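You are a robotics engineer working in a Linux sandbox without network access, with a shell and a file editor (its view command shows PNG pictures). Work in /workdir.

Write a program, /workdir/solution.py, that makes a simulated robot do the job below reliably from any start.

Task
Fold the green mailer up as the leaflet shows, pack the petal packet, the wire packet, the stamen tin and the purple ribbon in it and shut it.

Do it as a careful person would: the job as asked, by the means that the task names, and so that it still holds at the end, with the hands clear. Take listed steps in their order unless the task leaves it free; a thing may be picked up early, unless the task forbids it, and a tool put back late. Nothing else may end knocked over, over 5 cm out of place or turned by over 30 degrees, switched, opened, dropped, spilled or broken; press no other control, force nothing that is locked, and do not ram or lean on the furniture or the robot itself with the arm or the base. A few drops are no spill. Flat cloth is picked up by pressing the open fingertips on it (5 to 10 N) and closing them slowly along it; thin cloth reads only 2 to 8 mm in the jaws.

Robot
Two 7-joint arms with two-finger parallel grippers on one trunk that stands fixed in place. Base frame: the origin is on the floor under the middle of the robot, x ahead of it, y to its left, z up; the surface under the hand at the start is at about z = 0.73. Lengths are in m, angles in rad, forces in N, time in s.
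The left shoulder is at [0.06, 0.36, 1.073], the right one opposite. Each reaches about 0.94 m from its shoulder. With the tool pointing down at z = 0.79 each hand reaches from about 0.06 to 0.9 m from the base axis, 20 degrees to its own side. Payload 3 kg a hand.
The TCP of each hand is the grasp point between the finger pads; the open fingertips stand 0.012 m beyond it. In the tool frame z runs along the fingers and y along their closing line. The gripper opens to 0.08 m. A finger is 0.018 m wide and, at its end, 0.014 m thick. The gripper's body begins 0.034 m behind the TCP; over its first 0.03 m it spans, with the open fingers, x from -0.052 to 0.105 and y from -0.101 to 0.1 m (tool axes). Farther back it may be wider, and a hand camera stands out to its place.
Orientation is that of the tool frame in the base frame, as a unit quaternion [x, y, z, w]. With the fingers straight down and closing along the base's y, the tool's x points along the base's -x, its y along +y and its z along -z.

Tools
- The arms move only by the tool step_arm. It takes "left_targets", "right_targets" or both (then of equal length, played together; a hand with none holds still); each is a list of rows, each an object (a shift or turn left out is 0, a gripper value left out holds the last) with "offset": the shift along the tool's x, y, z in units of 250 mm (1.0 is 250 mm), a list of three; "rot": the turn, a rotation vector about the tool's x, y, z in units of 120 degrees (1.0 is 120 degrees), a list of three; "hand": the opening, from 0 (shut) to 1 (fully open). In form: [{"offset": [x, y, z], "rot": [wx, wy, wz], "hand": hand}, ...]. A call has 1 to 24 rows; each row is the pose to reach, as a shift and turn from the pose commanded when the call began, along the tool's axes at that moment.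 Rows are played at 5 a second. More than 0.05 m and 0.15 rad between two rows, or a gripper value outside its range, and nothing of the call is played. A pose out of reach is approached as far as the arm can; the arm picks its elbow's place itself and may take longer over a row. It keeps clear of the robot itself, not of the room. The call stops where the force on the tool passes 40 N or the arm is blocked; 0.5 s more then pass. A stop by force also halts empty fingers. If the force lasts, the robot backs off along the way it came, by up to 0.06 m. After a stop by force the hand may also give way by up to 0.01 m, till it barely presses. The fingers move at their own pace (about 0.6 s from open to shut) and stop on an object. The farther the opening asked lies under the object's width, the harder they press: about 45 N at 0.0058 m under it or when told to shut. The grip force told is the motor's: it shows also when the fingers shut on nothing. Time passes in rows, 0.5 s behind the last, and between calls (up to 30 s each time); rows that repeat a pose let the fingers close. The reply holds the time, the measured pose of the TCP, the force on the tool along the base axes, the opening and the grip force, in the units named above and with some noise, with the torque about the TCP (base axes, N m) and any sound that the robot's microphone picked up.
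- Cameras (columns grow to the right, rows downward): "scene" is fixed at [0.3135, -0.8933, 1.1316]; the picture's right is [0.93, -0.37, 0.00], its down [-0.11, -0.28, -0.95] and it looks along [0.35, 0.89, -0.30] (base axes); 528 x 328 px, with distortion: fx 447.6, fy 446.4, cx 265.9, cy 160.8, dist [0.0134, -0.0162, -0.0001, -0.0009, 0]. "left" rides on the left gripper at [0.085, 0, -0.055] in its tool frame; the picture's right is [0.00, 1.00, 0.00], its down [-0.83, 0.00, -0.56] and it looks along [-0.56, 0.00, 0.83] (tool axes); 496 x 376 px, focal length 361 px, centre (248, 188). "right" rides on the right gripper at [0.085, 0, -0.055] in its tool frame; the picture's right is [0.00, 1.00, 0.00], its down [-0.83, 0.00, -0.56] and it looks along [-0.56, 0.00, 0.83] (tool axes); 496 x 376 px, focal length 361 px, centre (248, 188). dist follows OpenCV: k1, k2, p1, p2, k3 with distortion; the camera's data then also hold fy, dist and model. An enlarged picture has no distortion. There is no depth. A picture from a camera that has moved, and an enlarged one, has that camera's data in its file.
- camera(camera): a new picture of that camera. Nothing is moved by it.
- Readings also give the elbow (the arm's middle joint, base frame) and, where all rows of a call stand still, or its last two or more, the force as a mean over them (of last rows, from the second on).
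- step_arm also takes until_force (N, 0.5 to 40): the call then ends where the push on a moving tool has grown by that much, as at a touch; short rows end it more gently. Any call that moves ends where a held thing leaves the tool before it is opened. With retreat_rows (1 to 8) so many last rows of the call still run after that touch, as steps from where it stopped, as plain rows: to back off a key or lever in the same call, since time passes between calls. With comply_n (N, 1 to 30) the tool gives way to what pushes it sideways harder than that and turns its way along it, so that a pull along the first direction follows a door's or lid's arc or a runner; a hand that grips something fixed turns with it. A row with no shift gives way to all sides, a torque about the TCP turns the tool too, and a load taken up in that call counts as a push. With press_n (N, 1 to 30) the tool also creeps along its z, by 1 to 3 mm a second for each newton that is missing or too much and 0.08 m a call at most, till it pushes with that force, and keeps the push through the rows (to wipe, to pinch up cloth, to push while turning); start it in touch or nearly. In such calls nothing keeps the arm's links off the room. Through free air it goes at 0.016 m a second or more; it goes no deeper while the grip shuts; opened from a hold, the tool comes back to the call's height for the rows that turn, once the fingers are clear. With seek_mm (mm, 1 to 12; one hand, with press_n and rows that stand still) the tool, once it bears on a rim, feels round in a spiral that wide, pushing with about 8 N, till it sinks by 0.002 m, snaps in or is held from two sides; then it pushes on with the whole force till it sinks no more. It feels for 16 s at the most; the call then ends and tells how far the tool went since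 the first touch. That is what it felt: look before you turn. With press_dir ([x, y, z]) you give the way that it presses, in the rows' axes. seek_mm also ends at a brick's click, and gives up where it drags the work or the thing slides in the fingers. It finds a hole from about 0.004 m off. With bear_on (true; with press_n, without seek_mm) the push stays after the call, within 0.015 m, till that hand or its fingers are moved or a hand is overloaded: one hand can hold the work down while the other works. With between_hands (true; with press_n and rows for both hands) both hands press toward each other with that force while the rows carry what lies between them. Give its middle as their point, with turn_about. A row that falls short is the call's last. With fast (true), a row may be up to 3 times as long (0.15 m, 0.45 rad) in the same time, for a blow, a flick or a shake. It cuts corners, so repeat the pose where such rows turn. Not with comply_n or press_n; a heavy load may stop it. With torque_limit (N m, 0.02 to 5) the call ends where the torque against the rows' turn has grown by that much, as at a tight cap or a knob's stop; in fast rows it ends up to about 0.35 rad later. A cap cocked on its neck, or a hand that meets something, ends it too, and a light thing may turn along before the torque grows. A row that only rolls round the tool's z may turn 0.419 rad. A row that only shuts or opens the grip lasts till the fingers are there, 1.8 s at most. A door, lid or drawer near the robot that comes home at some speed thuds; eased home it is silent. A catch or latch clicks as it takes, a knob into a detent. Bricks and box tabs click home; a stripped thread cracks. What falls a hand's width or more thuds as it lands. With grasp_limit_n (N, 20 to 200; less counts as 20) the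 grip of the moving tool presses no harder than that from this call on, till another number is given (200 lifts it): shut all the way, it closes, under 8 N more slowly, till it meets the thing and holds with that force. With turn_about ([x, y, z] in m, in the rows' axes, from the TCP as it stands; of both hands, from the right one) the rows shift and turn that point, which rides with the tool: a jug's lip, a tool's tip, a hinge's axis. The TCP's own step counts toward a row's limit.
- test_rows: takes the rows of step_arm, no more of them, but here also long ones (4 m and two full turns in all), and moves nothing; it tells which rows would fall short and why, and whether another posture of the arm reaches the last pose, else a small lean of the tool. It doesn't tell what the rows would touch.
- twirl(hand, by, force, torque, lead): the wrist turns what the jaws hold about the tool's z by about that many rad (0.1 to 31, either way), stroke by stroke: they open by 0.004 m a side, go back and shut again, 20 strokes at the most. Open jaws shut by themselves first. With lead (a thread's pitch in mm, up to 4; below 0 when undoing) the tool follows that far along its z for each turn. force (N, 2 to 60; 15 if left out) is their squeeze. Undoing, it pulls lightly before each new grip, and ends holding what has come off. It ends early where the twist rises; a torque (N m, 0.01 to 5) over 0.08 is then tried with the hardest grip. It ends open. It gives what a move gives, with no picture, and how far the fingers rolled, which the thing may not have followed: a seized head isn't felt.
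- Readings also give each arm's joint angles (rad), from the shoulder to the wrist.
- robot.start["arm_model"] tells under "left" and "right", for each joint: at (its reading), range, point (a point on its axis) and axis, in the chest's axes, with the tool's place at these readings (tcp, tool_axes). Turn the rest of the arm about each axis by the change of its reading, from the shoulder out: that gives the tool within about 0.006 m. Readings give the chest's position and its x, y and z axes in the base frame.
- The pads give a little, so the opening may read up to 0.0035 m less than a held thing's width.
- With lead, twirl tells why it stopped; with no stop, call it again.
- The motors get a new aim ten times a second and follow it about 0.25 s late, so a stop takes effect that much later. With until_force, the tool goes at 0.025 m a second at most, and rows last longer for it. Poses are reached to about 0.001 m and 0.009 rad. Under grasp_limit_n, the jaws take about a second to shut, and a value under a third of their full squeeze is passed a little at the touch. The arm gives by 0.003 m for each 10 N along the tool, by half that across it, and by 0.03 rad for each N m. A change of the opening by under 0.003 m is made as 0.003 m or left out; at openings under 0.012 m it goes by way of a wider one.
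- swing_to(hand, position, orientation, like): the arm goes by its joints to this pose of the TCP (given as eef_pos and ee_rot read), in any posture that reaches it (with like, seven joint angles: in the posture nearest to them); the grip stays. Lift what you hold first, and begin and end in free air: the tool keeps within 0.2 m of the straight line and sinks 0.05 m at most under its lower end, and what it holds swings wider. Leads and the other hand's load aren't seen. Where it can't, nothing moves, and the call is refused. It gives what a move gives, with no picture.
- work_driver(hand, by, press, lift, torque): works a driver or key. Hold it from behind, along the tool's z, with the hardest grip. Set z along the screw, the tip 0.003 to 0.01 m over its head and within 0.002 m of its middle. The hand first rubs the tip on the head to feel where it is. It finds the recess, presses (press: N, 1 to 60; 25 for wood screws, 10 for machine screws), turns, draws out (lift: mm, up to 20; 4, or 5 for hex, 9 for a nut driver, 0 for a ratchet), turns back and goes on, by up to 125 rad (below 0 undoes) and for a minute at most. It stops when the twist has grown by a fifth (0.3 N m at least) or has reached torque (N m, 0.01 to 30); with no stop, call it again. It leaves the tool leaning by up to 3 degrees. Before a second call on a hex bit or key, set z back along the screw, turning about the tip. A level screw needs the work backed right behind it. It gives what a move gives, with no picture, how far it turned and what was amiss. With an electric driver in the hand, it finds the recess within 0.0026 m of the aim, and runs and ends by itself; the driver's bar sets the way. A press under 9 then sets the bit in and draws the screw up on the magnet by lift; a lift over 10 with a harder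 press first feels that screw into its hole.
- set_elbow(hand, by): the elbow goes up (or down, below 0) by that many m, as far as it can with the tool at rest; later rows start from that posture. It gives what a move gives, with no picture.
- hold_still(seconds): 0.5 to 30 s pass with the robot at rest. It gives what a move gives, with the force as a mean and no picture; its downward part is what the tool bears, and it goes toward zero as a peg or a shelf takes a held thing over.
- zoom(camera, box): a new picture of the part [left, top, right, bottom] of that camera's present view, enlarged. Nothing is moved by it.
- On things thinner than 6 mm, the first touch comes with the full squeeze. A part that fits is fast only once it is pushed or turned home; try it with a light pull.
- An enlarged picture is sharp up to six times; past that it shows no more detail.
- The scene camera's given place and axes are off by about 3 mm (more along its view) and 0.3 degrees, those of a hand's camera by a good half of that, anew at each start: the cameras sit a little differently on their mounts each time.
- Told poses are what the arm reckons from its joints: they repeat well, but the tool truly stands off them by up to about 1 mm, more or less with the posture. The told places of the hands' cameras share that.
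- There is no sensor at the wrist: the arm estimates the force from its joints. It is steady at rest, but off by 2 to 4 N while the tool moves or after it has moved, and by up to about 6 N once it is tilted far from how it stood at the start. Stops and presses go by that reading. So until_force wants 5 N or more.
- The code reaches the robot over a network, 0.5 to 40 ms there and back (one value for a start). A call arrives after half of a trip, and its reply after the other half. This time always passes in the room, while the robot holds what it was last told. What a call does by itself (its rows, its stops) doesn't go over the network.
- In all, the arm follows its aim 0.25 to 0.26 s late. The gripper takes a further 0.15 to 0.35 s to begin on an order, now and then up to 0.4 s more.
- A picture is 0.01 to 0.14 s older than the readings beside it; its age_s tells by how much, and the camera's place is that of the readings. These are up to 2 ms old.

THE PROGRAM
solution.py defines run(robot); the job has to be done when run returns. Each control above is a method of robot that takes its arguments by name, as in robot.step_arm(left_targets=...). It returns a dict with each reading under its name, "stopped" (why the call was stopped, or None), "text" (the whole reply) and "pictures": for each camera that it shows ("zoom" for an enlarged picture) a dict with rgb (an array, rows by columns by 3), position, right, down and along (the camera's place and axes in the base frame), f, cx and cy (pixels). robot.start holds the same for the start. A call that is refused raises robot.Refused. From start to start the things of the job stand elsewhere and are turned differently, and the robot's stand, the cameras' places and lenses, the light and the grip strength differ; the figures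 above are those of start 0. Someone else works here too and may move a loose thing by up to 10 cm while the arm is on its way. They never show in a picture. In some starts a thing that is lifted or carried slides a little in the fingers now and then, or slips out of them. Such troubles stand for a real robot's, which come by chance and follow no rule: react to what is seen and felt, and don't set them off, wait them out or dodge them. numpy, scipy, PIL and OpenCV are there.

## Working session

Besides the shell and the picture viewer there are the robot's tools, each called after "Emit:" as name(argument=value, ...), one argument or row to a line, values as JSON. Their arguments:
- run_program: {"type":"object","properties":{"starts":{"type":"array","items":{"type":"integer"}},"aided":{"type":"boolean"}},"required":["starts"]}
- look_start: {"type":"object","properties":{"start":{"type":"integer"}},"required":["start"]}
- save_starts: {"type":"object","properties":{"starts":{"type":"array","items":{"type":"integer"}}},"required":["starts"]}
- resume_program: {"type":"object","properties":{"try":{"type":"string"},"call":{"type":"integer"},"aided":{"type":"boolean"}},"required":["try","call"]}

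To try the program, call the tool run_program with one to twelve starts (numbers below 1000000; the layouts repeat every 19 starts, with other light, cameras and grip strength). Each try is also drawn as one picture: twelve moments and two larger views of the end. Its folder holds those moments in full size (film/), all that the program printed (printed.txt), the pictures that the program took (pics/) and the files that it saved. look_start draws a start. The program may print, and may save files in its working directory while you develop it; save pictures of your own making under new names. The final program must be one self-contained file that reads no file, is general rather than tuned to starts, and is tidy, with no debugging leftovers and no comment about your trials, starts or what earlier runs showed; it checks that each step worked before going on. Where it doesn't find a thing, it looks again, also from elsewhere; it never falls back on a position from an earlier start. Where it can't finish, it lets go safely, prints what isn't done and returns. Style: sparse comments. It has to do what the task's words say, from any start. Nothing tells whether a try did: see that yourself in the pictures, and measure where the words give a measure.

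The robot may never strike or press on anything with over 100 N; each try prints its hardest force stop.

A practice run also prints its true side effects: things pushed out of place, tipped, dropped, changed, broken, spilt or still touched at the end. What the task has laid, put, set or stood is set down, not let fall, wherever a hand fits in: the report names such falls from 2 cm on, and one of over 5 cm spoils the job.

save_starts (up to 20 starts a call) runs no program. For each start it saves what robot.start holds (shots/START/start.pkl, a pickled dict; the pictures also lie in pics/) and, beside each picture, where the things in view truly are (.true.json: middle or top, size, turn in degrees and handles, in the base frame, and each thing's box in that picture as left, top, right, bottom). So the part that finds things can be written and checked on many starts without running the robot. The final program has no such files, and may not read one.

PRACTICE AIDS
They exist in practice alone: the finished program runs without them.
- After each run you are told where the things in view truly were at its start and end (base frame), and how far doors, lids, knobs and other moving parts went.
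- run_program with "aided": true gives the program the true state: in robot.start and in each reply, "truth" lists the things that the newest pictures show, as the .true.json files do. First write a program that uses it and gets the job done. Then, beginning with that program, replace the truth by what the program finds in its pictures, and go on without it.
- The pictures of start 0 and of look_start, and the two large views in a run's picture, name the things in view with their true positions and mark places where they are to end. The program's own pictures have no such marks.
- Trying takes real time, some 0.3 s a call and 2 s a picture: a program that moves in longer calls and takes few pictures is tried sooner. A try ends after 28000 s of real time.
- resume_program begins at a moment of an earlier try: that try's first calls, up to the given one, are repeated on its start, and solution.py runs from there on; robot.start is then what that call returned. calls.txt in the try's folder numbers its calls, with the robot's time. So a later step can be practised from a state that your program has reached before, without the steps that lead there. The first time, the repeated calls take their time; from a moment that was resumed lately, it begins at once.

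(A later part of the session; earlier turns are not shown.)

Emit:
run_program(
  starts=[51,13,32],
  aided=true,
)

```text
start 51: the program ran to its end; ended at 654 s after 331 calls; force stops 0; side effects: none; picture: runs/091_start51/film.png
truly, at the start (base frame, m): green mailer middle [0.42, -0.12, 0.731], turned -90.0 degrees; petal packet middle [0.396, 0.345, 0.745], turned 83.0 degrees; green mailer inside top [0.424, -0.12, 0.733], turned -90.0 degrees; wire packet middle [0.481, 0.335, 0.744], turned 83.0 degrees; stamen tin middle [0.38, 0.206, 0.745], turned -7.0 degrees; purple ribbon middle [0.464, 0.196, 0.745], turned 173.0 degrees; parts board middle [0.429, 0.281, 0.733], turned -7.0 degrees; green mailer back wall middle [0.505, -0.121, 0.731], turned to -0.0 degrees (shut 90.0, open 0.0); green mailer left back ear middle [0.505, -0.003, 0.731], turned to 0.0 degrees (shut 90.0, open 0.0); green mailer left outer wall middle [0.42, 0.005, 0.731], turned to -0.0 degrees (shut 90.0, open 0.0); green mailer left wall top middle [0.421, 0.037, 0.731], turned to 0.0 degrees (shut 90.0, open 0.0); green mailer left lid wing middle [0.591, -0.015, 0.731], turned to 0.0 degrees (shut 90.0, open 0.0); green mailer lid middle [0.589, -0.121, 0.731], turned to -0.0 degrees (shut 90.0, open 0.0); green mailer left inner wall middle [0.421, 0.069, 0.731], turned to 0.0 degrees (shut 90.0, open 0.0); green mailer front wall middle [0.335, -0.12, 0.731], turned to 0.0 degrees (shut 90.0, open 0.0); green mailer left front ear middle [0.336, -0.003, 0.731], turned to -0.0 degrees (shut 90.0, open 0.0)
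truly, at the end (base frame, m): green mailer left wall top middle [0.512, -0.127, 0.789], turned to 93.6 degrees (shut 90.0, open 0.0); green mailer right wall top middle [0.51, -0.312, 0.79], turned to 86.0 degrees (shut 90.0, open 0.0); green mailer left outer wall middle [0.512, -0.124, 0.761], turned to 89.5 degrees (shut 90.0, open 0.0); green mailer right outer wall middle [0.51, -0.316, 0.761], turned to 89.5 degrees (shut 90.0, open 0.0); green mailer left lid wing middle [0.511, -0.137, 0.767], turned to 94.2 degrees (shut 90.0, open 0.0); green mailer right lid wing middle [0.509, -0.302, 0.767], turned to 95.2 degrees (shut 90.0, open 0.0); green mailer right inner wall middle [0.51, -0.308, 0.761], turned to 93.3 degrees (shut 90.0, open 0.0); green mailer left inner wall middle [0.512, -0.131, 0.761], turned to 85.6 degrees (shut 90.0, open 0.0); green mailer lid middle [0.511, -0.22, 0.788], turned to 89.8 degrees (shut 90.0, open 0.0); green mailer tuck flap middle [0.457, -0.219, 0.762], turned to 89.8 degrees (shut 90.0, open 0.0); green mailer front wall middle [0.454, -0.219, 0.76], turned to 89.2 degrees (shut 90.0, open 0.0); green mailer back wall middle [0.566, -0.22, 0.761], turned to 91.2 degrees (shut 90.0, open 0.0); leaflet middle [0.842, 0.0, 0.863], turned -90.0 degrees; parts board middle [0.429, 0.281, 0.733], turned -7.0 degrees
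truly, parts that move: green mailer back wall turns from 90 (shut) to 0 (open) degrees: -0 at the start, -0 to 160.7 on the way, 91.2 at the end; green mailer left back ear turns from 90 (shut) to 0 (open) degrees: 0 at the start, -73.3 to 158.3 on the way, 89.5 at the end; green mailer left outer wall turns from 90 (shut) to 0 (open) degrees: -0 at the start, -0 to 90.4 on the way, 89.5 at the end; green mailer left wall top turns from 90 (shut) to 0 (open) degrees: 0 at the start, -0.6 to 98.3 on the way, 93.6 at the end; green mailer left lid wing turns from 90 (shut) to 0 (open) degrees: 0 at the start, 0 to 158.4 on the way, 94.2 at the end; green mailer lid turns from 90 (shut) to 0 (open) degrees: -0 at the start, -5.4 to 89.8 on the way, 89.8 at the end; green mailer left inner wall turns from 90 (shut) to 0 (open) degrees: 0 at the start, 0 to 107.4 on the way, 85.6 at the end; green mailer front wall turns from 90 (shut) to 0 (open) degrees: 0 at the start, -2.7 to 142.7 on the way, 89.2 at the end
[331] The mailer is folded, packed and shut.

start 13: the program ran to its end; ended at 653 s after 332 calls; force stops 0; side effects: none; picture: runs/091_start13/film.png
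truly, at the start (base frame, m): green mailer middle [0.42, -0.12, 0.731], turned -90.0 degrees; petal packet middle [0.396, 0.345, 0.745], turned 83.0 degrees; green mailer inside top [0.424, -0.12, 0.733], turned -90.0 degrees; wire packet middle [0.481, 0.335, 0.744], turned 83.0 degrees; stamen tin middle [0.38, 0.206, 0.745], turned -7.0 degrees; purple ribbon middle [0.464, 0.196, 0.745], turned 173.0 degrees; parts board middle [0.429, 0.281, 0.733], turned -7.0 degrees; green mailer left inner wall middle [0.421, 0.069, 0.731], turned to 0.0 degrees (shut 90.0, open 0.0); green mailer left outer wall middle [0.42, 0.005, 0.731], turned to -0.0 degrees (shut 90.0, open 0.0); green mailer left front ear middle [0.336, -0.003, 0.731], turned to -0.0 degrees (shut 90.0, open 0.0); green mailer front wall middle [0.335, -0.12, 0.731], turned to 0.0 degrees (shut 90.0, open 0.0); green mailer left wall top middle [0.421, 0.037, 0.731], turned to 0.0 degrees (shut 90.0, open 0.0); green mailer left back ear middle [0.505, -0.003, 0.731], turned to 0.0 degrees (shut 90.0, open 0.0); green mailer back wall middle [0.505, -0.121, 0.731], turned to -0.0 degrees (shut 90.0, open 0.0); green mailer right outer wall middle [0.419, -0.245, 0.731], turned to -0.0 degrees (shut 90.0, open 0.0); green mailer right front ear middle [0.335, -0.237, 0.731], turned to -0.0 degrees (shut 90.0, open 0.0)
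truly, at the end (base frame, m): green mailer right wall top middle [0.51, -0.313, 0.79], turned to 87.1 degrees (shut 90.0, open 0.0); green mailer left wall top middle [0.511, -0.128, 0.789], turned to 93.1 degrees (shut 90.0, open 0.0); green mailer right outer wall middle [0.51, -0.317, 0.761], turned to 89.5 degrees (shut 90.0, open 0.0); green mailer left outer wall middle [0.511, -0.125, 0.761], turned to 89.5 degrees (shut 90.0, open 0.0); green mailer right lid wing middle [0.51, -0.304, 0.767], turned to 94.7 degrees (shut 90.0, open 0.0); green mailer left lid wing middle [0.511, -0.138, 0.767], turned to 93.8 degrees (shut 90.0, open 0.0); green mailer right inner wall middle [0.51, -0.31, 0.761], turned to 92.1 degrees (shut 90.0, open 0.0); green mailer left inner wall middle [0.511, -0.132, 0.761], turned to 86.2 degrees (shut 90.0, open 0.0); green mailer lid middle [0.511, -0.221, 0.788], turned to 90.5 degrees (shut 90.0, open 0.0); green mailer tuck flap middle [0.457, -0.22, 0.761], turned to 89.1 degrees (shut 90.0, open 0.0); green mailer back wall middle [0.567, -0.221, 0.761], turned to 91.1 degrees (shut 90.0, open 0.0); green mailer front wall middle [0.454, -0.22, 0.76], turned to 89.3 degrees (shut 90.0, open 0.0); leaflet middle [0.842, 0.0, 0.863], turned -90.0 degrees; parts board middle [0.429, 0.281, 0.733], turned -7.0 degrees
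truly, parts that move: green mailer left inner wall turns from 90 (shut) to 0 (open) degrees: 0 at the start, 0 to 107.7 on the way, 86.2 at the end; green mailer left outer wall turns from 90 (shut) to 0 (open) degrees: -0 at the start, -0 to 90.4 on the way, 89.5 at the end; green mailer left front ear turns from 90 (shut) to 0 (open) degrees: -0 at the start, -18.8 to 147.1 on the way, 89.5 at the end; green mailer front wall turns from 90 (shut) to 0 (open) degrees: 0 at the start, -2.9 to 143.2 on the way, 89.3 at the end; green mailer left wall top turns from 90 (shut) to 0 (open) degrees: 0 at the start, -0.5 to 98.2 on the way, 93.1 at the end; green mailer left back ear turns from 90 (shut) to 0 (open) degrees: 0 at the start, -73.8 to 156.8 on the way, 89.5 at the end; green mailer back wall turns from 90 (shut) to 0 (open) degrees: -0 at the start, -0 to 160.9 on the way, 91.1 at the end; green mailer right outer wall turns from 90 (shut) to 0 (open) degrees: -0 at the start, -0 to 90.4 on the way, 89.5 at the end
[332] The mailer is folded, packed and shut.

start 32: the program ran to its end; ended at 671 s after 345 calls; force stops 1, the hardest at 40 N; side effects: none; picture: runs/091_start32/film.png
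truly, at the start (base frame, m): green mailer middle [0.42, -0.12, 0.731], turned -90.0 degrees; petal packet middle [0.396, 0.345, 0.745], turned 83.0 degrees; green mailer inside top [0.424, -0.12, 0.733], turned -90.0 degrees; wire packet middle [0.481, 0.335, 0.744], turned 83.0 degrees; stamen tin middle [0.38, 0.206, 0.745], turned -7.0 degrees; purple ribbon middle [0.464, 0.196, 0.745], turned 173.0 degrees; green mailer tuck flap middle [0.669, -0.121, 0.731], turned to -0.0 degrees (shut 90.0, open 0.0); green mailer lid middle [0.589, -0.121, 0.731], turned to -0.0 degrees (shut 90.0, open 0.0); leaflet middle [0.842, 0.0, 0.863], turned -90.0 degrees; green mailer left lid wing middle [0.591, -0.015, 0.731], turned to 0.0 degrees (shut 90.0, open 0.0); green mailer right lid wing middle [0.59, -0.227, 0.731], turned to 0.0 degrees (shut 90.0, open 0.0); green mailer back wall middle [0.505, -0.121, 0.731], turned to -0.0 degrees (shut 90.0, open 0.0); green mailer left back ear middle [0.505, -0.003, 0.731], turned to 0.0 degrees (shut 90.0, open 0.0); green mailer right back ear middle [0.503, -0.238, 0.731], turned to 0.0 degrees (shut 90.0, open 0.0); green mailer left outer wall middle [0.42, 0.005, 0.731], turned to -0.0 degrees (shut 90.0, open 0.0); parts board middle [0.429, 0.281, 0.733], turned -7.0 degrees
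truly, at the end (base frame, m): green mailer right wall top middle [0.51, -0.312, 0.79], turned to 86.7 degrees (shut 90.0, open 0.0); green mailer left wall top middle [0.511, -0.127, 0.789], turned to 93.1 degrees (shut 90.0, open 0.0); green mailer right outer wall middle [0.51, -0.315, 0.761], turned to 89.5 degrees (shut 90.0, open 0.0); green mailer right lid wing middle [0.51, -0.302, 0.766], turned to 95.6 degrees (shut 90.0, open 0.0); green mailer left outer wall middle [0.511, -0.123, 0.761], turned to 89.5 degrees (shut 90.0, open 0.0); green mailer right inner wall middle [0.51, -0.308, 0.761], turned to 92.6 degrees (shut 90.0, open 0.0); green mailer left lid wing middle [0.511, -0.135, 0.766], turned to 89.3 degrees (shut 90.0, open 0.0); green mailer left inner wall middle [0.511, -0.13, 0.761], turned to 86.2 degrees (shut 90.0, open 0.0); green mailer lid middle [0.511, -0.219, 0.787], turned to 90.9 degrees (shut 90.0, open 0.0); green mailer back wall middle [0.566, -0.22, 0.761], turned to 91.2 degrees (shut 90.0, open 0.0); green mailer tuck flap middle [0.456, -0.219, 0.76], turned to 88.7 degrees (shut 90.0, open 0.0); green mailer front wall middle [0.453, -0.219, 0.76], turned to 89.2 degrees (shut 90.0, open 0.0); leaflet middle [0.842, 0.0, 0.863], turned -90.0 degrees; parts board middle [0.429, 0.281, 0.733], turned -7.0 degrees
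truly, parts that move: green mailer tuck flap turns from 90 (shut) to 0 (open) degrees: -0 at the start, -0 to 108.1 on the way, 88.7 at the end; green mailer lid turns from 90 (shut) to 0 (open) degrees: -0 at the start, -5.2 to 90.9 on the way, 90.9 at the end; green mailer left lid wing turns from 90 (shut) to 0 (open) degrees: 0 at the start, 0 to 158.2 on the way, 89.3 at the end; green mailer right lid wing turns from 90 (shut) to 0 (open) degrees: 0 at the start, 0 to 160.8 on the way, 95.6 at the end; green mailer back wall turns from 90 (shut) to 0 (open) degrees: -0 at the start, -0 to 160.7 on the way, 91.2 at the end; green mailer left back ear turns from 90 (shut) to 0 (open) degrees: 0 at the start, -73.3 to 156.3 on the way, 89.5 at the end; green mailer right back ear turns from 90 (shut) to 0 (open) degrees: 0 at the start, -73.3 to 155.7 on the way, 89.5 at the end; green mailer left outer wall turns from 90 (shut) to 0 (open) degrees: -0 at the start, -0 to 90.4 on the way, 89.5 at the end
[30] trying to lift the front wall: a hand was stopped: stopped in row 4 (left hand): the force on the tool passed its limit at 40 N (t
[345] The mailer is folded, packed and shut.
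```

```bash
cd /workdir; dev/warn 091; grep -h "MISSING \[\]" runs/091*/log.txt; grep -c twisted runs/091*/log.txt; rm -rf /tmp/dev_091; cp -r dev /tmp/dev_091; dev/b final; awk 'length>120' solution.py; wc -l solution.py; python3 -m pyflakes solution.py 2>&1 | head; grep -n "#" solution.py | head
```

```text
=== 091_start13 lfw ffw cbw ffw fbw N ht frbe frfe lrs N ht flbe flfe lls N hbtftf ftf flw hbtfrw hbtfrw frw cl N
   [332] t=653 The mailer is folded, packed and shut.
=== 091_start32 lfw ffw cbw ffw fbw N ht frbe frfe lrs N ht flbe flfe lls N hbtftf ftf flw hbtfrw hbtfrw frw cl N
   pinch_up_front 30 stopped in row 4 (left hand): the force on the tool passed its lim | [30] t=41 trying to lift the front wall: a hand was stopped: stopped in row 4 (left han | [345] t=671 The mailer is folded, packed and shut.
=== 091_start51 lfw ffw cbw ffw fbw N ht frbe frfe lrs N ht flbe flfe lls N hbtftf ftf flw hbtfrw hbtfrw frw cl N
   [331] t=654 The mailer is folded, packed and shut.
[278] MISSING [] pp[0, -48, 12] t0 y180  wp[2, 53, 11] t0 y180  st[17, 14, 12] t0 y22  pr[-26, -2, 12] t0 y-165
[291] MISSING [] pp[-1, -48, 12] t0 y179  wp[2, 53, 11] t0 y180  st[18, 15, 12] t0 y18  pr[-25, -1, 12] t0 y176
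[278] MISSING [] pp[-2, -49, 12] t0 y179  wp[1, 51, 11] t0 y179  st[19, 14, 12] t0 y18  pr[-26, -2, 12] t0 y-165
runs/091_start13/log.txt:41
runs/091_start32/log.txt:38
runs/091_start51/log.txt:38
1294 solution.py
python3.13: No module named pyflakes
```

Emit:
run_program(
  starts=[60,61,62,63,64,65,66,67,68,69],
  aided=false,
)

```text
start 60: the program ran to its end; ended at 658 s after 343 calls; force stops 0; side effects: none; picture: runs/092_start60/film.png
truly, at the start (base frame, m): green mailer middle [0.59, -0.29, 0.731], turned -105.0 degrees; petal packet middle [0.742, 0.116, 0.745], turned -96.0 degrees; green mailer inside top [0.594, -0.291, 0.733], turned -105.0 degrees; wire packet middle [0.657, 0.125, 0.744], turned -96.0 degrees; stamen tin middle [0.755, 0.256, 0.745], turned 174.0 degrees; purple ribbon middle [0.671, 0.264, 0.745], turned -6.0 degrees; parts board middle [0.708, 0.18, 0.733], turned 174.0 degrees; green mailer front wall middle [0.507, -0.268, 0.731], turned to 0.0 degrees (shut 90.0, open 0.0); green mailer right front ear middle [0.479, -0.382, 0.731], turned to -0.0 degrees (shut 90.0, open 0.0); green mailer right outer wall middle [0.558, -0.411, 0.731], turned to -0.0 degrees (shut 90.0, open 0.0); green mailer back wall middle [0.673, -0.311, 0.731], turned to -0.0 degrees (shut 90.0, open 0.0); green mailer right wall top middle [0.55, -0.442, 0.731], turned to 0.0 degrees (shut 90.0, open 0.0); green mailer left front ear middle [0.538, -0.155, 0.731], turned to -0.0 degrees (shut 90.0, open 0.0); green mailer left outer wall middle [0.621, -0.169, 0.731], turned to -0.0 degrees (shut 90.0, open 0.0); green mailer right back ear middle [0.642, -0.425, 0.731], turned to 0.0 degrees (shut 90.0, open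 0.0); green mailer right inner wall middle [0.542, -0.473, 0.731], turned to 0.0 degrees (shut 90.0, open 0.0)
truly, at the end (base frame, m): green mailer left wall top middle [0.542, -0.127, 0.789], turned to 94.2 degrees (shut 90.0, open 0.0); green mailer right wall top middle [0.542, -0.313, 0.79], turned to 87.2 degrees (shut 90.0, open 0.0); green mailer left outer wall middle [0.542, -0.124, 0.761], turned to 89.5 degrees (shut 90.0, open 0.0); green mailer right outer wall middle [0.542, -0.316, 0.761], turned to 89.5 degrees (shut 90.0, open 0.0); green mailer left lid wing middle [0.542, -0.138, 0.766], turned to 95.7 degrees (shut 90.0, open 0.0); green mailer right lid wing middle [0.542, -0.303, 0.766], turned to 94.5 degrees (shut 90.0, open 0.0); green mailer right inner wall middle [0.542, -0.309, 0.761], turned to 92.1 degrees (shut 90.0, open 0.0); green mailer left inner wall middle [0.542, -0.131, 0.761], turned to 85.1 degrees (shut 90.0, open 0.0); green mailer lid middle [0.542, -0.22, 0.788], turned to 90.7 degrees (shut 90.0, open 0.0); green mailer back wall middle [0.598, -0.22, 0.761], turned to 91.3 degrees (shut 90.0, open 0.0); green mailer tuck flap middle [0.488, -0.22, 0.76], turned to 88.9 degrees (shut 90.0, open 0.0); green mailer front wall middle [0.485, -0.22, 0.76], turned to 89.1 degrees (shut 90.0, open 0.0); parts board middle [0.71, 0.18, 0.733], turned 174.0 degrees
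truly, parts that move: green mailer front wall turns from 90 (shut) to 0 (open) degrees: 0 at the start, -3 to 143 on the way, 89.1 at the end; green mailer right front ear turns from 90 (shut) to 0 (open) degrees: -0 at the start, -18.4 to 146.4 on the way, 89.5 at the end; green mailer right outer wall turns from 90 (shut) to 0 (open) degrees: -0 at the start, -0 to 90.1 on the way, 89.5 at the end; green mailer back wall turns from 90 (shut) to 0 (open) degrees: -0 at the start, -0 to 159.4 on the way, 91.3 at the end; green mailer right wall top turns from 90 (shut) to 0 (open) degrees: 0 at the start, 0 to 97.9 on the way, 87.2 at the end; green mailer left front ear turns from 90 (shut) to 0 (open) degrees: -0 at the start, -18.4 to 148 on the way, 89.5 at the end; green mailer left outer wall turns from 90 (shut) to 0 (open) degrees: -0 at the start, -0 to 90.4 on the way, 89.5 at the end; green mailer right back ear turns from 90 (shut) to 0 (open) degrees: 0 at the start, -69.1 to 154.5 on the way, 89.5 at the end
trying to pack the purple ribbon: a hand was stopped: stopped in row 3 (left hand): the force on the tool changed by as much as was asked; the c
The mailer is folded, packed and shut.

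start 61: the program ran to its end; ended at 694 s after 364 calls; force stops 1, the hardest at 40 N; side effects: none; picture: runs/092_start61/film.png
truly, at the start (base frame, m): green mailer middle [0.555, -0.1, 0.731], turned -98.0 degrees; petal packet middle [0.691, 0.233, 0.745], turned -139.0 degrees; green mailer inside top [0.559, -0.101, 0.733], turned -98.0 degrees; wire packet middle [0.636, 0.297, 0.744], turned -139.0 degrees; stamen tin middle [0.797, 0.324, 0.745], turned 131.0 degrees; purple ribbon middle [0.742, 0.388, 0.745], turned -49.0 degrees; green mailer front wall middle [0.471, -0.088, 0.731], turned to 0.0 degrees (shut 90.0, open 0.0); green mailer left front ear middle [0.489, 0.028, 0.731], turned to -0.0 degrees (shut 90.0, open 0.0); green mailer right front ear middle [0.455, -0.204, 0.731], turned to -0.0 degrees (shut 90.0, open 0.0); green mailer left outer wall middle [0.573, 0.023, 0.731], turned to -0.0 degrees (shut 90.0, open 0.0); green mailer right outer wall middle [0.537, -0.224, 0.731], turned to -0.0 degrees (shut 90.0, open 0.0); green mailer back wall middle [0.64, -0.113, 0.731], turned to -0.0 degrees (shut 90.0, open 0.0); green mailer left wall top middle [0.578, 0.055, 0.731], turned to 0.0 degrees (shut 90.0, open 0.0); green mailer right wall top middle [0.532, -0.256, 0.731], turned to 0.0 degrees (shut 90.0, open 0.0); green mailer left back ear middle [0.655, 0.003, 0.731], turned to 0.0 degrees (shut 90.0, open 0.0); green mailer left inner wall middle [0.582, 0.087, 0.731], turned to 0.0 degrees (shut 90.0, open 0.0)
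truly, at the end (base frame, m): green mailer right wall top middle [0.512, -0.313, 0.79], turned to 85.0 degrees (shut 90.0, open 0.0); green mailer left wall top middle [0.513, -0.127, 0.789], turned to 93.7 degrees (shut 90.0, open 0.0); green mailer left outer wall middle [0.513, -0.124, 0.761], turned to 89.5 degrees (shut 90.0, open 0.0); green mailer right outer wall middle [0.512, -0.316, 0.761], turned to 89.5 degrees (shut 90.0, open 0.0); green mailer left lid wing middle [0.513, -0.137, 0.768], turned to 94.3 degrees (shut 90.0, open 0.0); green mailer right lid wing middle [0.511, -0.302, 0.768], turned to 96.6 degrees (shut 90.0, open 0.0); green mailer right inner wall middle [0.512, -0.309, 0.762], turned to 94.2 degrees (shut 90.0, open 0.0); green mailer left inner wall middle [0.513, -0.131, 0.761], turned to 85.6 degrees (shut 90.0, open 0.0); green mailer lid middle [0.513, -0.22, 0.789], turned to 89.4 degrees (shut 90.0, open 0.0); green mailer tuck flap middle [0.458, -0.22, 0.763], turned to 90.2 degrees (shut 90.0, open 0.0); green mailer back wall middle [0.568, -0.22, 0.761], turned to 91.2 degrees (shut 90.0, open 0.0); green mailer front wall middle [0.455, -0.22, 0.76], turned to 89.2 degrees (shut 90.0, open 0.0)
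truly, parts that move: green mailer front wall turns from 90 (shut) to 0 (open) degrees: 0 at the start, -2.8 to 142.5 on the way, 89.2 at the end; green mailer left front ear turns from 90 (shut) to 0 (open) degrees: -0 at the start, -17.1 to 149.3 on the way, 89.5 at the end; green mailer right front ear turns from 90 (shut) to 0 (open) degrees: -0 at the start, -17.1 to 147.8 on the way, 89.5 at the end; green mailer left outer wall turns from 90 (shut) to 0 (open) degrees: -0 at the start, -0 to 90.4 on the way, 89.5 at the end; green mailer right outer wall turns from 90 (shut) to 0 (open) degrees: -0 at the start, -0 to 90.4 on the way, 89.5 at the end; green mailer back wall turns from 90 (shut) to 0 (open) degrees: -0 at the start, -0 to 159.4 on the way, 91.2 at the end; green mailer left wall top turns from 90 (shut) to 0 (open) degrees: 0 at the start, -0.5 to 98.2 on the way, 93.7 at the end; green mailer right wall top turns from 90 (shut) to 0 (open) degrees: 0 at the start, 0 to 97.9 on the way, 85 at the end
trying to lift the front wall: a hand was stopped: stopped in row 1 (right hand): the force on the tool passed its limit at 40 N (the reading
The mailer is folded, packed and shut.

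start 62: the program ran to its end; ended at 662 s after 340 calls; force stops 0; side effects: none; picture: runs/092_start62/film.png
truly, at the start (base frame, m): green mailer middle [0.388, -0.149, 0.731], turned -107.0 degrees; petal packet middle [0.581, 0.179, 0.745], turned -94.0 degrees; green mailer inside top [0.392, -0.15, 0.733], turned -107.0 degrees; wire packet middle [0.496, 0.185, 0.744], turned -94.0 degrees; stamen tin middle [0.59, 0.319, 0.745], turned 176.0 degrees; purple ribbon middle [0.505, 0.324, 0.745], turned -4.0 degrees; leaflet middle [0.795, -0.075, 0.863], turned -80.0 degrees; parts board middle [0.545, 0.241, 0.733], turned 176.0 degrees; green mailer tuck flap middle [0.626, -0.223, 0.731], turned to -0.0 degrees (shut 90.0, open 0.0); green mailer lid middle [0.55, -0.199, 0.731], turned to -0.0 degrees (shut 90.0, open 0.0); green mailer left lid wing middle [0.582, -0.098, 0.731], turned to 0.0 degrees (shut 90.0, open 0.0); green mailer right lid wing middle [0.519, -0.3, 0.731], turned to 0.0 degrees (shut 90.0, open 0.0); green mailer back wall middle [0.47, -0.174, 0.731], turned to -0.0 degrees (shut 90.0, open 0.0); green mailer left back ear middle [0.503, -0.062, 0.731], turned to 0.0 degrees (shut 90.0, open 0.0); green mailer right back ear middle [0.433, -0.286, 0.731], turned to 0.0 degrees (shut 90.0, open 0.0); green mailer left outer wall middle [0.425, -0.029, 0.731], turned to -0.0 degrees (shut 90.0, open 0.0)
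truly, at the end (base frame, m): green mailer left wall top middle [0.51, -0.126, 0.789], turned to 93.3 degrees (shut 90.0, open 0.0); green mailer right wall top middle [0.509, -0.312, 0.79], turned to 87.3 degrees (shut 90.0, open 0.0); green mailer left outer wall middle [0.51, -0.123, 0.761], turned to 89.5 degrees (shut 90.0, open 0.0); green mailer right outer wall middle [0.509, -0.315, 0.761], turned to 89.5 degrees (shut 90.0, open 0.0); green mailer left lid wing middle [0.509, -0.136, 0.768], turned to 95.3 degrees (shut 90.0, open 0.0); green mailer right lid wing middle [0.509, -0.302, 0.768], turned to 94.3 degrees (shut 90.0, open 0.0); green mailer right inner wall middle [0.509, -0.308, 0.761], turned to 92.0 degrees (shut 90.0, open 0.0); green mailer left inner wall middle [0.51, -0.13, 0.761], turned to 86.0 degrees (shut 90.0, open 0.0); green mailer lid middle [0.51, -0.219, 0.789], turned to 89.1 degrees (shut 90.0, open 0.0); green mailer tuck flap middle [0.455, -0.219, 0.763], turned to 90.5 degrees (shut 90.0, open 0.0); leaflet middle [0.795, -0.075, 0.863], turned -80.0 degrees; green mailer back wall middle [0.565, -0.219, 0.761], turned to 91.2 degrees (shut 90.0, open 0.0); green mailer front wall middle [0.453, -0.219, 0.76], turned to 89.1 degrees (shut 90.0, open 0.0); parts board middle [0.545, 0.241, 0.733], turned 176.0 degrees
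truly, parts that move: green mailer tuck flap turns from 90 (shut) to 0 (open) degrees: -0 at the start, -0 to 106 on the way, 90.5 at the end; green mailer lid turns from 90 (shut) to 0 (open) degrees: -0 at the start, -5.1 to 89.1 on the way, 89.1 at the end; green mailer left lid wing turns from 90 (shut) to 0 (open) degrees: 0 at the start, 0 to 160.4 on the way, 95.3 at the end; green mailer right lid wing turns from 90 (shut) to 0 (open) degrees: 0 at the start, 0 to 160.3 on the way, 94.3 at the end; green mailer back wall turns from 90 (shut) to 0 (open) degrees: -0 at the start, -0 to 160.7 on the way, 91.2 at the end; green mailer left back ear turns from 90 (shut) to 0 (open) degrees: 0 at the start, -73.3 to 155.5 on the way, 89.5 at the end; green mailer right back ear turns from 90 (shut) to 0 (open) degrees: 0 at the start, -73.3 to 153.6 on the way, 89.5 at the end; green mailer left outer wall turns from 90 (shut) to 0 (open) degrees: -0 at the start, -0 to 90.4 on the way, 89.5 at the end
The mailer is folded, packed and shut.

start 63: the program ran to its end; ended at 666 s after 344 calls; force stops 1, the hardest at 40 N; side effects: none; picture: runs/092_start63/film.png
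truly, at the start (base frame, m): green mailer middle [0.364, -0.179, 0.731], turned -80.0 degrees; petal packet middle [0.659, 0.261, 0.745], turned -79.0 degrees; green mailer inside top [0.368, -0.178, 0.733], turned -80.0 degrees; wire packet middle [0.576, 0.244, 0.744], turned -79.0 degrees; stamen tin middle [0.631, 0.398, 0.745], turned -169.0 degrees; purple ribbon middle [0.548, 0.381, 0.745], turned 11.0 degrees; green mailer left lid wing middle [0.515, -0.046, 0.731], turned to 0.0 degrees (shut 90.0, open 0.0); green mailer left back ear middle [0.428, -0.049, 0.731], turned to 0.0 degrees (shut 90.0, open 0.0); green mailer lid middle [0.531, -0.151, 0.731], turned to -0.0 degrees (shut 90.0, open 0.0); green mailer back wall middle [0.449, -0.165, 0.731], turned to -0.0 degrees (shut 90.0, open 0.0); green mailer left outer wall middle [0.344, -0.055, 0.731], turned to -0.0 degrees (shut 90.0, open 0.0); green mailer left wall top middle [0.338, -0.024, 0.731], turned to 0.0 degrees (shut 90.0, open 0.0); green mailer tuck flap middle [0.611, -0.137, 0.731], turned to -0.0 degrees (shut 90.0, open 0.0); green mailer left inner wall middle [0.333, 0.008, 0.731], turned to 0.0 degrees (shut 90.0, open 0.0); parts board middle [0.608, 0.311, 0.733], turned -169.0 degrees; green mailer right lid wing middle [0.55, -0.255, 0.731], turned to 0.0 degrees (shut 90.0, open 0.0)
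truly, at the end (base frame, m): green mailer right wall top middle [0.514, -0.311, 0.79], turned to 87.6 degrees (shut 90.0, open 0.0); green mailer left wall top middle [0.512, -0.126, 0.789], turned to 92.9 degrees (shut 90.0, open 0.0); green mailer right outer wall middle [0.514, -0.315, 0.761], turned to 89.5 degrees (shut 90.0, open 0.0); green mailer right lid wing middle [0.513, -0.302, 0.768], turned to 94.0 degrees (shut 90.0, open 0.0); green mailer left outer wall middle [0.512, -0.123, 0.761], turned to 89.5 degrees (shut 90.0, open 0.0); green mailer left lid wing middle [0.512, -0.136, 0.768], turned to 94.8 degrees (shut 90.0, open 0.0); green mailer right inner wall middle [0.514, -0.307, 0.761], turned to 91.6 degrees (shut 90.0, open 0.0); green mailer left inner wall middle [0.512, -0.13, 0.761], turned to 86.4 degrees (shut 90.0, open 0.0); green mailer lid middle [0.513, -0.219, 0.789], turned to 89.5 degrees (shut 90.0, open 0.0); green mailer tuck flap middle [0.459, -0.219, 0.763], turned to 90.1 degrees (shut 90.0, open 0.0); green mailer back wall middle [0.569, -0.218, 0.761], turned to 91.1 degrees (shut 90.0, open 0.0); green mailer front wall middle [0.456, -0.219, 0.76], turned to 89.2 degrees (shut 90.0, open 0.0); leaflet middle [0.825, -0.101, 0.863], turned -108.0 degrees; parts board middle [0.608, 0.311, 0.733], turned -169.0 degrees
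truly, parts that move: green mailer left lid wing turns from 90 (shut) to 0 (open) degrees: 0 at the start, 0 to 159.7 on the way, 94.8 at the end; green mailer left back ear turns from 90 (shut) to 0 (open) degrees: 0 at the start, -72.4 to 156.8 on the way, 89.5 at the end; green mailer lid turns from 90 (shut) to 0 (open) degrees: -0 at the start, -4.9 to 89.5 on the way, 89.5 at the end; green mailer back wall turns from 90 (shut) to 0 (open) degrees: -0 at the start, -0 to 160.4 on the way, 91.1 at the end; green mailer left outer wall turns from 90 (shut) to 0 (open) degrees: -0 at the start, -0 to 90.4 on the way, 89.5 at the end; green mailer left wall top turns from 90 (shut) to 0 (open) degrees: 0 at the start, -0.6 to 98.2 on the way, 92.9 at the end; green mailer tuck flap turns from 90 (shut) to 0 (open) degrees: -0 at the start, -0 to 109.5 on the way, 90.1 at the end; green mailer left inner wall turns from 90 (shut) to 0 (open) degrees: 0 at the start, 0 to 108.9 on the way, 86.4 at the end
trying to lift the front wall: a hand was stopped: stopped in row 6 (left hand): the force on the tool passed its limit at 40 N (the readings
The mailer is folded, packed and shut.

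start 64: the program ran to its end; ended at 744 s after 392 calls; force stops 1, the hardest at 40 N; side effects: none; picture: runs/092_start64/film.png
truly, at the start (base frame, m): green mailer middle [0.493, -0.231, 0.731], turned -109.0 degrees; petal packet middle [0.599, 0.18, 0.745], turned 164.0 degrees; green mailer inside top [0.497, -0.232, 0.733], turned -109.0 degrees; wire packet middle [0.623, 0.262, 0.744], turned 164.0 degrees; stamen tin middle [0.734, 0.141, 0.745], turned 74.0 degrees; purple ribbon middle [0.757, 0.223, 0.745], turned -106.0 degrees; green mailer left back ear middle [0.612, -0.148, 0.731], turned to 0.0 degrees (shut 90.0, open 0.0); green mailer left lid wing middle [0.689, -0.188, 0.731], turned to 0.0 degrees (shut 90.0, open 0.0); green mailer back wall middle [0.574, -0.259, 0.731], turned to -0.0 degrees (shut 90.0, open 0.0); green mailer lid middle [0.653, -0.287, 0.731], turned to -0.0 degrees (shut 90.0, open 0.0); parts board middle [0.668, 0.202, 0.733], turned 74.0 degrees; green mailer left outer wall middle [0.535, -0.113, 0.731], turned to -0.0 degrees (shut 90.0, open 0.0); green mailer left wall top middle [0.546, -0.083, 0.731], turned to 0.0 degrees (shut 90.0, open 0.0); green mailer tuck flap middle [0.728, -0.314, 0.731], turned to -0.0 degrees (shut 90.0, open 0.0); green mailer left inner wall middle [0.556, -0.053, 0.731], turned to 0.0 degrees (shut 90.0, open 0.0); green mailer right lid wing middle [0.618, -0.387, 0.731], turned to 0.0 degrees (shut 90.0, open 0.0)
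truly, at the end (base frame, m): green mailer right wall top middle [0.51, -0.315, 0.79], turned to 87.4 degrees (shut 90.0, open 0.0); green mailer left wall top middle [0.511, -0.129, 0.789], turned to 93.1 degrees (shut 90.0, open 0.0); green mailer right outer wall middle [0.51, -0.318, 0.761], turned to 89.5 degrees (shut 90.0, open 0.0); green mailer right lid wing middle [0.51, -0.305, 0.768], turned to 93.4 degrees (shut 90.0, open 0.0); green mailer left outer wall middle [0.511, -0.126, 0.761], turned to 89.5 degrees (shut 90.0, open 0.0); green mailer left lid wing middle [0.51, -0.139, 0.768], turned to 94.6 degrees (shut 90.0, open 0.0); green mailer right inner wall middle [0.51, -0.311, 0.761], turned to 91.9 degrees (shut 90.0, open 0.0); green mailer left inner wall middle [0.511, -0.133, 0.761], turned to 86.2 degrees (shut 90.0, open 0.0); green mailer lid middle [0.511, -0.222, 0.789], turned to 89.4 degrees (shut 90.0, open 0.0); green mailer tuck flap middle [0.457, -0.222, 0.763], turned to 90.2 degrees (shut 90.0, open 0.0); green mailer back wall middle [0.566, -0.222, 0.761], turned to 91.2 degrees (shut 90.0, open 0.0); green mailer front wall middle [0.454, -0.222, 0.76], turned to 89.1 degrees (shut 90.0, open 0.0); parts board middle [0.668, 0.202, 0.733], turned 74.0 degrees
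truly, parts that move: green mailer left back ear turns from 90 (shut) to 0 (open) degrees: 0 at the start, -70.9 to 154.4 on the way, 89.5 at the end; green mailer left lid wing turns from 90 (shut) to 0 (open) degrees: 0 at the start, 0 to 159.3 on the way, 94.6 at the end; green mailer back wall turns from 90 (shut) to 0 (open) degrees: -0 at the start, -0 to 159.9 on the way, 91.2 at the end; green mailer lid turns from 90 (shut) to 0 (open) degrees: -0 at the start, -4.9 to 89.4 on the way, 89.4 at the end; green mailer left outer wall turns from 90 (shut) to 0 (open) degrees: -0 at the start, -0 to 90.4 on the way, 89.5 at the end; green mailer left wall top turns from 90 (shut) to 0 (open) degrees: 0 at the start, -0.5 to 98.3 on the way, 93.1 at the end; green mailer tuck flap turns from 90 (shut) to 0 (open) degrees: -0 at the start, -0 to 108.3 on the way, 90.2 at the end; green mailer left inner wall turns from 90 (shut) to 0 (open) degrees: 0 at the start, 0 to 108.1 on the way, 86.2 at the end
trying to lift the front wall: a hand was stopped: stopped in row 4 (right hand): the force on the tool passed its limit at 40 N (the reading
The mailer is folded, packed and shut.

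start 65: the program ran to its end; ended at 655 s after 336 calls; force stops 1, the hardest at 40 N; side effects: none; picture: runs/092_start65/film.png
truly, at the start (base frame, m): green mailer middle [0.517, -0.173, 0.731], turned -104.0 degrees; petal packet middle [0.739, 0.25, 0.745], turned -11.0 degrees; green mailer inside top [0.521, -0.174, 0.733], turned -104.0 degrees; wire packet middle [0.723, 0.167, 0.744], turned -11.0 degrees; stamen tin middle [0.601, 0.276, 0.745], turned -101.0 degrees; purple ribbon middle [0.586, 0.193, 0.745], turned 79.0 degrees; green mailer back wall middle [0.6, -0.194, 0.731], turned to -0.0 degrees (shut 90.0, open 0.0); green mailer left back ear middle [0.628, -0.08, 0.731], turned to 0.0 degrees (shut 90.0, open 0.0); green mailer lid middle [0.681, -0.215, 0.731], turned to -0.0 degrees (shut 90.0, open 0.0); green mailer left lid wing middle [0.708, -0.113, 0.731], turned to 0.0 degrees (shut 90.0, open 0.0); green mailer left outer wall middle [0.548, -0.052, 0.731], turned to -0.0 degrees (shut 90.0, open 0.0); green mailer left wall top middle [0.556, -0.021, 0.731], turned to 0.0 degrees (shut 90.0, open 0.0); green mailer right back ear middle [0.57, -0.308, 0.731], turned to 0.0 degrees (shut 90.0, open 0.0); green mailer right lid wing middle [0.656, -0.318, 0.731], turned to 0.0 degrees (shut 90.0, open 0.0); green mailer tuck flap middle [0.759, -0.235, 0.731], turned to -0.0 degrees (shut 90.0, open 0.0); green mailer left inner wall middle [0.564, 0.01, 0.731], turned to 0.0 degrees (shut 90.0, open 0.0)
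truly, at the end (base frame, m): green mailer left wall top middle [0.511, -0.127, 0.789], turned to 93.9 degrees (shut 90.0, open 0.0); green mailer right wall top middle [0.51, -0.312, 0.79], turned to 87.1 degrees (shut 90.0, open 0.0); green mailer left outer wall middle [0.511, -0.123, 0.761], turned to 89.5 degrees (shut 90.0, open 0.0); green mailer left lid wing middle [0.511, -0.136, 0.767], turned to 93.4 degrees (shut 90.0, open 0.0); green mailer right outer wall middle [0.51, -0.315, 0.761], turned to 89.5 degrees (shut 90.0, open 0.0); green mailer right lid wing middle [0.51, -0.302, 0.767], turned to 94.8 degrees (shut 90.0, open 0.0); green mailer left inner wall middle [0.511, -0.13, 0.761], turned to 85.4 degrees (shut 90.0, open 0.0); green mailer right inner wall middle [0.51, -0.308, 0.761], turned to 92.2 degrees (shut 90.0, open 0.0); green mailer lid middle [0.511, -0.219, 0.789], turned to 89.6 degrees (shut 90.0, open 0.0); green mailer tuck flap middle [0.457, -0.219, 0.762], turned to 90.0 degrees (shut 90.0, open 0.0); green mailer back wall middle [0.567, -0.22, 0.761], turned to 91.2 degrees (shut 90.0, open 0.0); green mailer front wall middle [0.454, -0.219, 0.76], turned to 89.1 degrees (shut 90.0, open 0.0); parts board middle [0.672, 0.222, 0.733], turned -101.0 degrees
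truly, parts that move: green mailer back wall turns from 90 (shut) to 0 (open) degrees: -0 at the start, -0 to 159.7 on the way, 91.2 at the end; green mailer left back ear turns from 90 (shut) to 0 (open) degrees: 0 at the start, -70.3 to 156.9 on the way, 89.5 at the end; green mailer lid turns from 90 (shut) to 0 (open) degrees: -0 at the start, -4.1 to 89.6 on the way, 89.6 at the end; green mailer left lid wing turns from 90 (shut) to 0 (open) degrees: 0 at the start, 0 to 157.7 on the way, 93.4 at the end; green mailer left outer wall turns from 90 (shut) to 0 (open) degrees: -0 at the start, -0 to 90.2 on the way, 89.5 at the end; green mailer left wall top turns from 90 (shut) to 0 (open) degrees: 0 at the start, -0.5 to 98.3 on the way, 93.9 at the end; green mailer right back ear turns from 90 (shut) to 0 (open) degrees: 0 at the start, -70.3 to 155.3 on the way, 89.5 at the end; green mailer right lid wing turns from 90 (shut) to 0 (open) degrees: 0 at the start, 0 to 160.1 on the way, 94.8 at the end
trying to lift the front wall: a hand was stopped: stopped in row 1 (right hand): the force on the tool passed its limit at 40 N (the reading
The mailer is folded, packed and shut.

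start 66: the program ran to its end; ended at 640 s after 322 calls; force stops 1, the hardest at 40 N; side effects: none; picture: runs/092_start66/film.png
truly, at the start (base frame, m): green mailer middle [0.544, -0.238, 0.731], turned -83.0 degrees; petal packet middle [0.519, 0.257, 0.745], turned 108.0 degrees; green mailer inside top [0.548, -0.237, 0.733], turned -83.0 degrees; wire packet middle [0.6, 0.283, 0.744], turned 108.0 degrees; stamen tin middle [0.561, 0.123, 0.745], turned 18.0 degrees; purple ribbon middle [0.642, 0.149, 0.745], turned -162.0 degrees; parts board middle [0.575, 0.212, 0.733], turned 18.0 degrees; green mailer front wall middle [0.459, -0.249, 0.731], turned to 0.0 degrees (shut 90.0, open 0.0); green mailer left front ear middle [0.445, -0.132, 0.731], turned to -0.0 degrees (shut 90.0, open 0.0); green mailer left outer wall middle [0.527, -0.114, 0.731], turned to -0.0 degrees (shut 90.0, open 0.0); green mailer left wall top middle [0.523, -0.082, 0.731], turned to 0.0 degrees (shut 90.0, open 0.0); green mailer back wall middle [0.629, -0.227, 0.731], turned to -0.0 degrees (shut 90.0, open 0.0); green mailer right front ear middle [0.475, -0.365, 0.731], turned to -0.0 degrees (shut 90.0, open 0.0); green mailer left inner wall middle [0.519, -0.05, 0.731], turned to 0.0 degrees (shut 90.0, open 0.0); green mailer left back ear middle [0.612, -0.11, 0.731], turned to 0.0 degrees (shut 90.0, open 0.0); green mailer right outer wall middle [0.56, -0.362, 0.731], turned to -0.0 degrees (shut 90.0, open 0.0)
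truly, at the end (base frame, m): green mailer left wall top middle [0.509, -0.128, 0.789], turned to 93.6 degrees (shut 90.0, open 0.0); green mailer right wall top middle [0.509, -0.314, 0.79], turned to 87.6 degrees (shut 90.0, open 0.0); green mailer left outer wall middle [0.509, -0.125, 0.761], turned to 89.5 degrees (shut 90.0, open 0.0); green mailer left lid wing middle [0.509, -0.137, 0.768], turned to 92.5 degrees (shut 90.0, open 0.0); green mailer right outer wall middle [0.509, -0.317, 0.761], turned to 89.5 degrees (shut 90.0, open 0.0); green mailer right lid wing middle [0.509, -0.303, 0.768], turned to 96.2 degrees (shut 90.0, open 0.0); green mailer right inner wall middle [0.509, -0.31, 0.761], turned to 91.7 degrees (shut 90.0, open 0.0); green mailer left inner wall middle [0.509, -0.132, 0.761], turned to 85.6 degrees (shut 90.0, open 0.0); green mailer lid middle [0.51, -0.221, 0.789], turned to 89.6 degrees (shut 90.0, open 0.0); parts board middle [0.575, 0.212, 0.733], turned 18.0 degrees; green mailer tuck flap middle [0.455, -0.221, 0.763], turned to 90.0 degrees (shut 90.0, open 0.0); green mailer back wall middle [0.565, -0.221, 0.761], turned to 91.1 degrees (shut 90.0, open 0.0); green mailer front wall middle [0.452, -0.221, 0.76], turned to 89.2 degrees (shut 90.0, open 0.0)
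truly, parts that move: green mailer front wall turns from 90 (shut) to 0 (open) degrees: 0 at the start, -1.8 to 141.8 on the way, 89.2 at the end; green mailer left front ear turns from 90 (shut) to 0 (open) degrees: -0 at the start, -14.6 to 147.4 on the way, 89.5 at the end; green mailer left outer wall turns from 90 (shut) to 0 (open) degrees: -0 at the start, -0 to 90.4 on the way, 89.5 at the end; green mailer left wall top turns from 90 (shut) to 0 (open) degrees: 0 at the start, -0.5 to 98.3 on the way, 93.6 at the end; green mailer back wall turns from 90 (shut) to 0 (open) degrees: -0 at the start, -0 to 160.2 on the way, 91.1 at the end; green mailer right front ear turns from 90 (shut) to 0 (open) degrees: -0 at the start, -14.6 to 148.1 on the way, 89.5 at the end; green mailer left inner wall turns from 90 (shut) to 0 (open) degrees: 0 at the start, 0 to 101.6 on the way, 85.6 at the end; green mailer left back ear turns from 90 (shut) to 0 (open) degrees: 0 at the start, -71.6 to 155.9 on the way, 89.5 at the end
trying to lift the front wall: a hand was stopped: stopped in row 3 (right hand): the force on the tool passed its limit at 40 N (the reading
The mailer is folded, packed and shut.

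start 67: the program ran to its end; ended at 622 s after 323 calls; force stops 0; side effects: none; picture: runs/092_start67/film.png
truly, at the start (base frame, m): green mailer middle [0.482, -0.216, 0.731], turned -56.0 degrees; petal packet middle [0.577, 0.074, 0.745], turned 171.0 degrees; green mailer inside top [0.485, -0.214, 0.733], turned -56.0 degrees; wire packet middle [0.59, 0.158, 0.744], turned 171.0 degrees; stamen tin middle [0.716, 0.052, 0.745], turned 81.0 degrees; purple ribbon middle [0.729, 0.136, 0.745], turned -99.0 degrees; green mailer back wall middle [0.553, -0.168, 0.731], turned to -0.0 degrees (shut 90.0, open 0.0); parts board middle [0.643, 0.104, 0.733], turned 81.0 degrees; green mailer front wall middle [0.411, -0.263, 0.731], turned to 0.0 degrees (shut 90.0, open 0.0); green mailer left outer wall middle [0.412, -0.112, 0.731], turned to -0.0 degrees (shut 90.0, open 0.0); green mailer left back ear middle [0.487, -0.072, 0.731], turned to 0.0 degrees (shut 90.0, open 0.0); green mailer right outer wall middle [0.551, -0.32, 0.731], turned to -0.0 degrees (shut 90.0, open 0.0); green mailer right back ear middle [0.617, -0.267, 0.731], turned to 0.0 degrees (shut 90.0, open 0.0); green mailer left wall top middle [0.395, -0.085, 0.731], turned to 0.0 degrees (shut 90.0, open 0.0); green mailer left front ear middle [0.347, -0.165, 0.731], turned to -0.0 degrees (shut 90.0, open 0.0); green mailer lid middle [0.623, -0.122, 0.731], turned to -0.0 degrees (shut 90.0, open 0.0)
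truly, at the end (base frame, m): green mailer middle [0.512, -0.259, 0.731], turned -90.0 degrees; green mailer right wall top middle [0.512, -0.352, 0.79], turned to 87.1 degrees (shut 90.0, open 0.0); green mailer left wall top middle [0.512, -0.167, 0.789], turned to 93.4 degrees (shut 90.0, open 0.0); green mailer right outer wall middle [0.512, -0.355, 0.761], turned to 89.5 degrees (shut 90.0, open 0.0); green mailer right lid wing middle [0.512, -0.342, 0.768], turned to 95.2 degrees (shut 90.0, open 0.0); green mailer left outer wall middle [0.512, -0.163, 0.761], turned to 89.5 degrees (shut 90.0, open 0.0); green mailer left lid wing middle [0.511, -0.176, 0.767], turned to 93.1 degrees (shut 90.0, open 0.0); green mailer right inner wall middle [0.512, -0.348, 0.761], turned to 92.2 degrees (shut 90.0, open 0.0); green mailer left inner wall middle [0.512, -0.171, 0.761], turned to 85.9 degrees (shut 90.0, open 0.0); green mailer lid middle [0.512, -0.259, 0.789], turned to 89.6 degrees (shut 90.0, open 0.0); parts board middle [0.643, 0.104, 0.733], turned 81.0 degrees; green mailer tuck flap middle [0.458, -0.259, 0.762], turned to 90.0 degrees (shut 90.0, open 0.0); green mailer back wall middle [0.568, -0.259, 0.761], turned to 91.2 degrees (shut 90.0, open 0.0); green mailer front wall middle [0.455, -0.259, 0.76], turned to 89.1 degrees (shut 90.0, open 0.0)
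truly, parts that move: green mailer back wall turns from 90 (shut) to 0 (open) degrees: -0 at the start, -0 to 159.9 on the way, 91.2 at the end; green mailer front wall turns from 90 (shut) to 0 (open) degrees: 0 at the start, -2.7 to 142.7 on the way, 89.1 at the end; green mailer left outer wall turns from 90 (shut) to 0 (open) degrees: -0 at the start, -0 to 90.5 on the way, 89.5 at the end; green mailer left back ear turns from 90 (shut) to 0 (open) degrees: 0 at the start, -70.9 to 155.9 on the way, 89.5 at the end; green mailer right outer wall turns from 90 (shut) to 0 (open) degrees: -0 at the start, -0 to 90.4 on the way, 89.5 at the end; green mailer right back ear turns from 90 (shut) to 0 (open) degrees: 0 at the start, -70.9 to 155.3 on the way, 89.5 at the end; green mailer left wall top turns from 90 (shut) to 0 (open) degrees: 0 at the start, -0.5 to 98.3 on the way, 93.4 at the end; green mailer left front ear turns from 90 (shut) to 0 (open) degrees: -0 at the start, -17.6 to 148.1 on the way, 89.5 at the end
The mailer is folded, packed and shut.

start 68: the program ran to its end; ended at 636 s after 330 calls; force stops 0; side effects: none; picture: runs/092_start68/film.png
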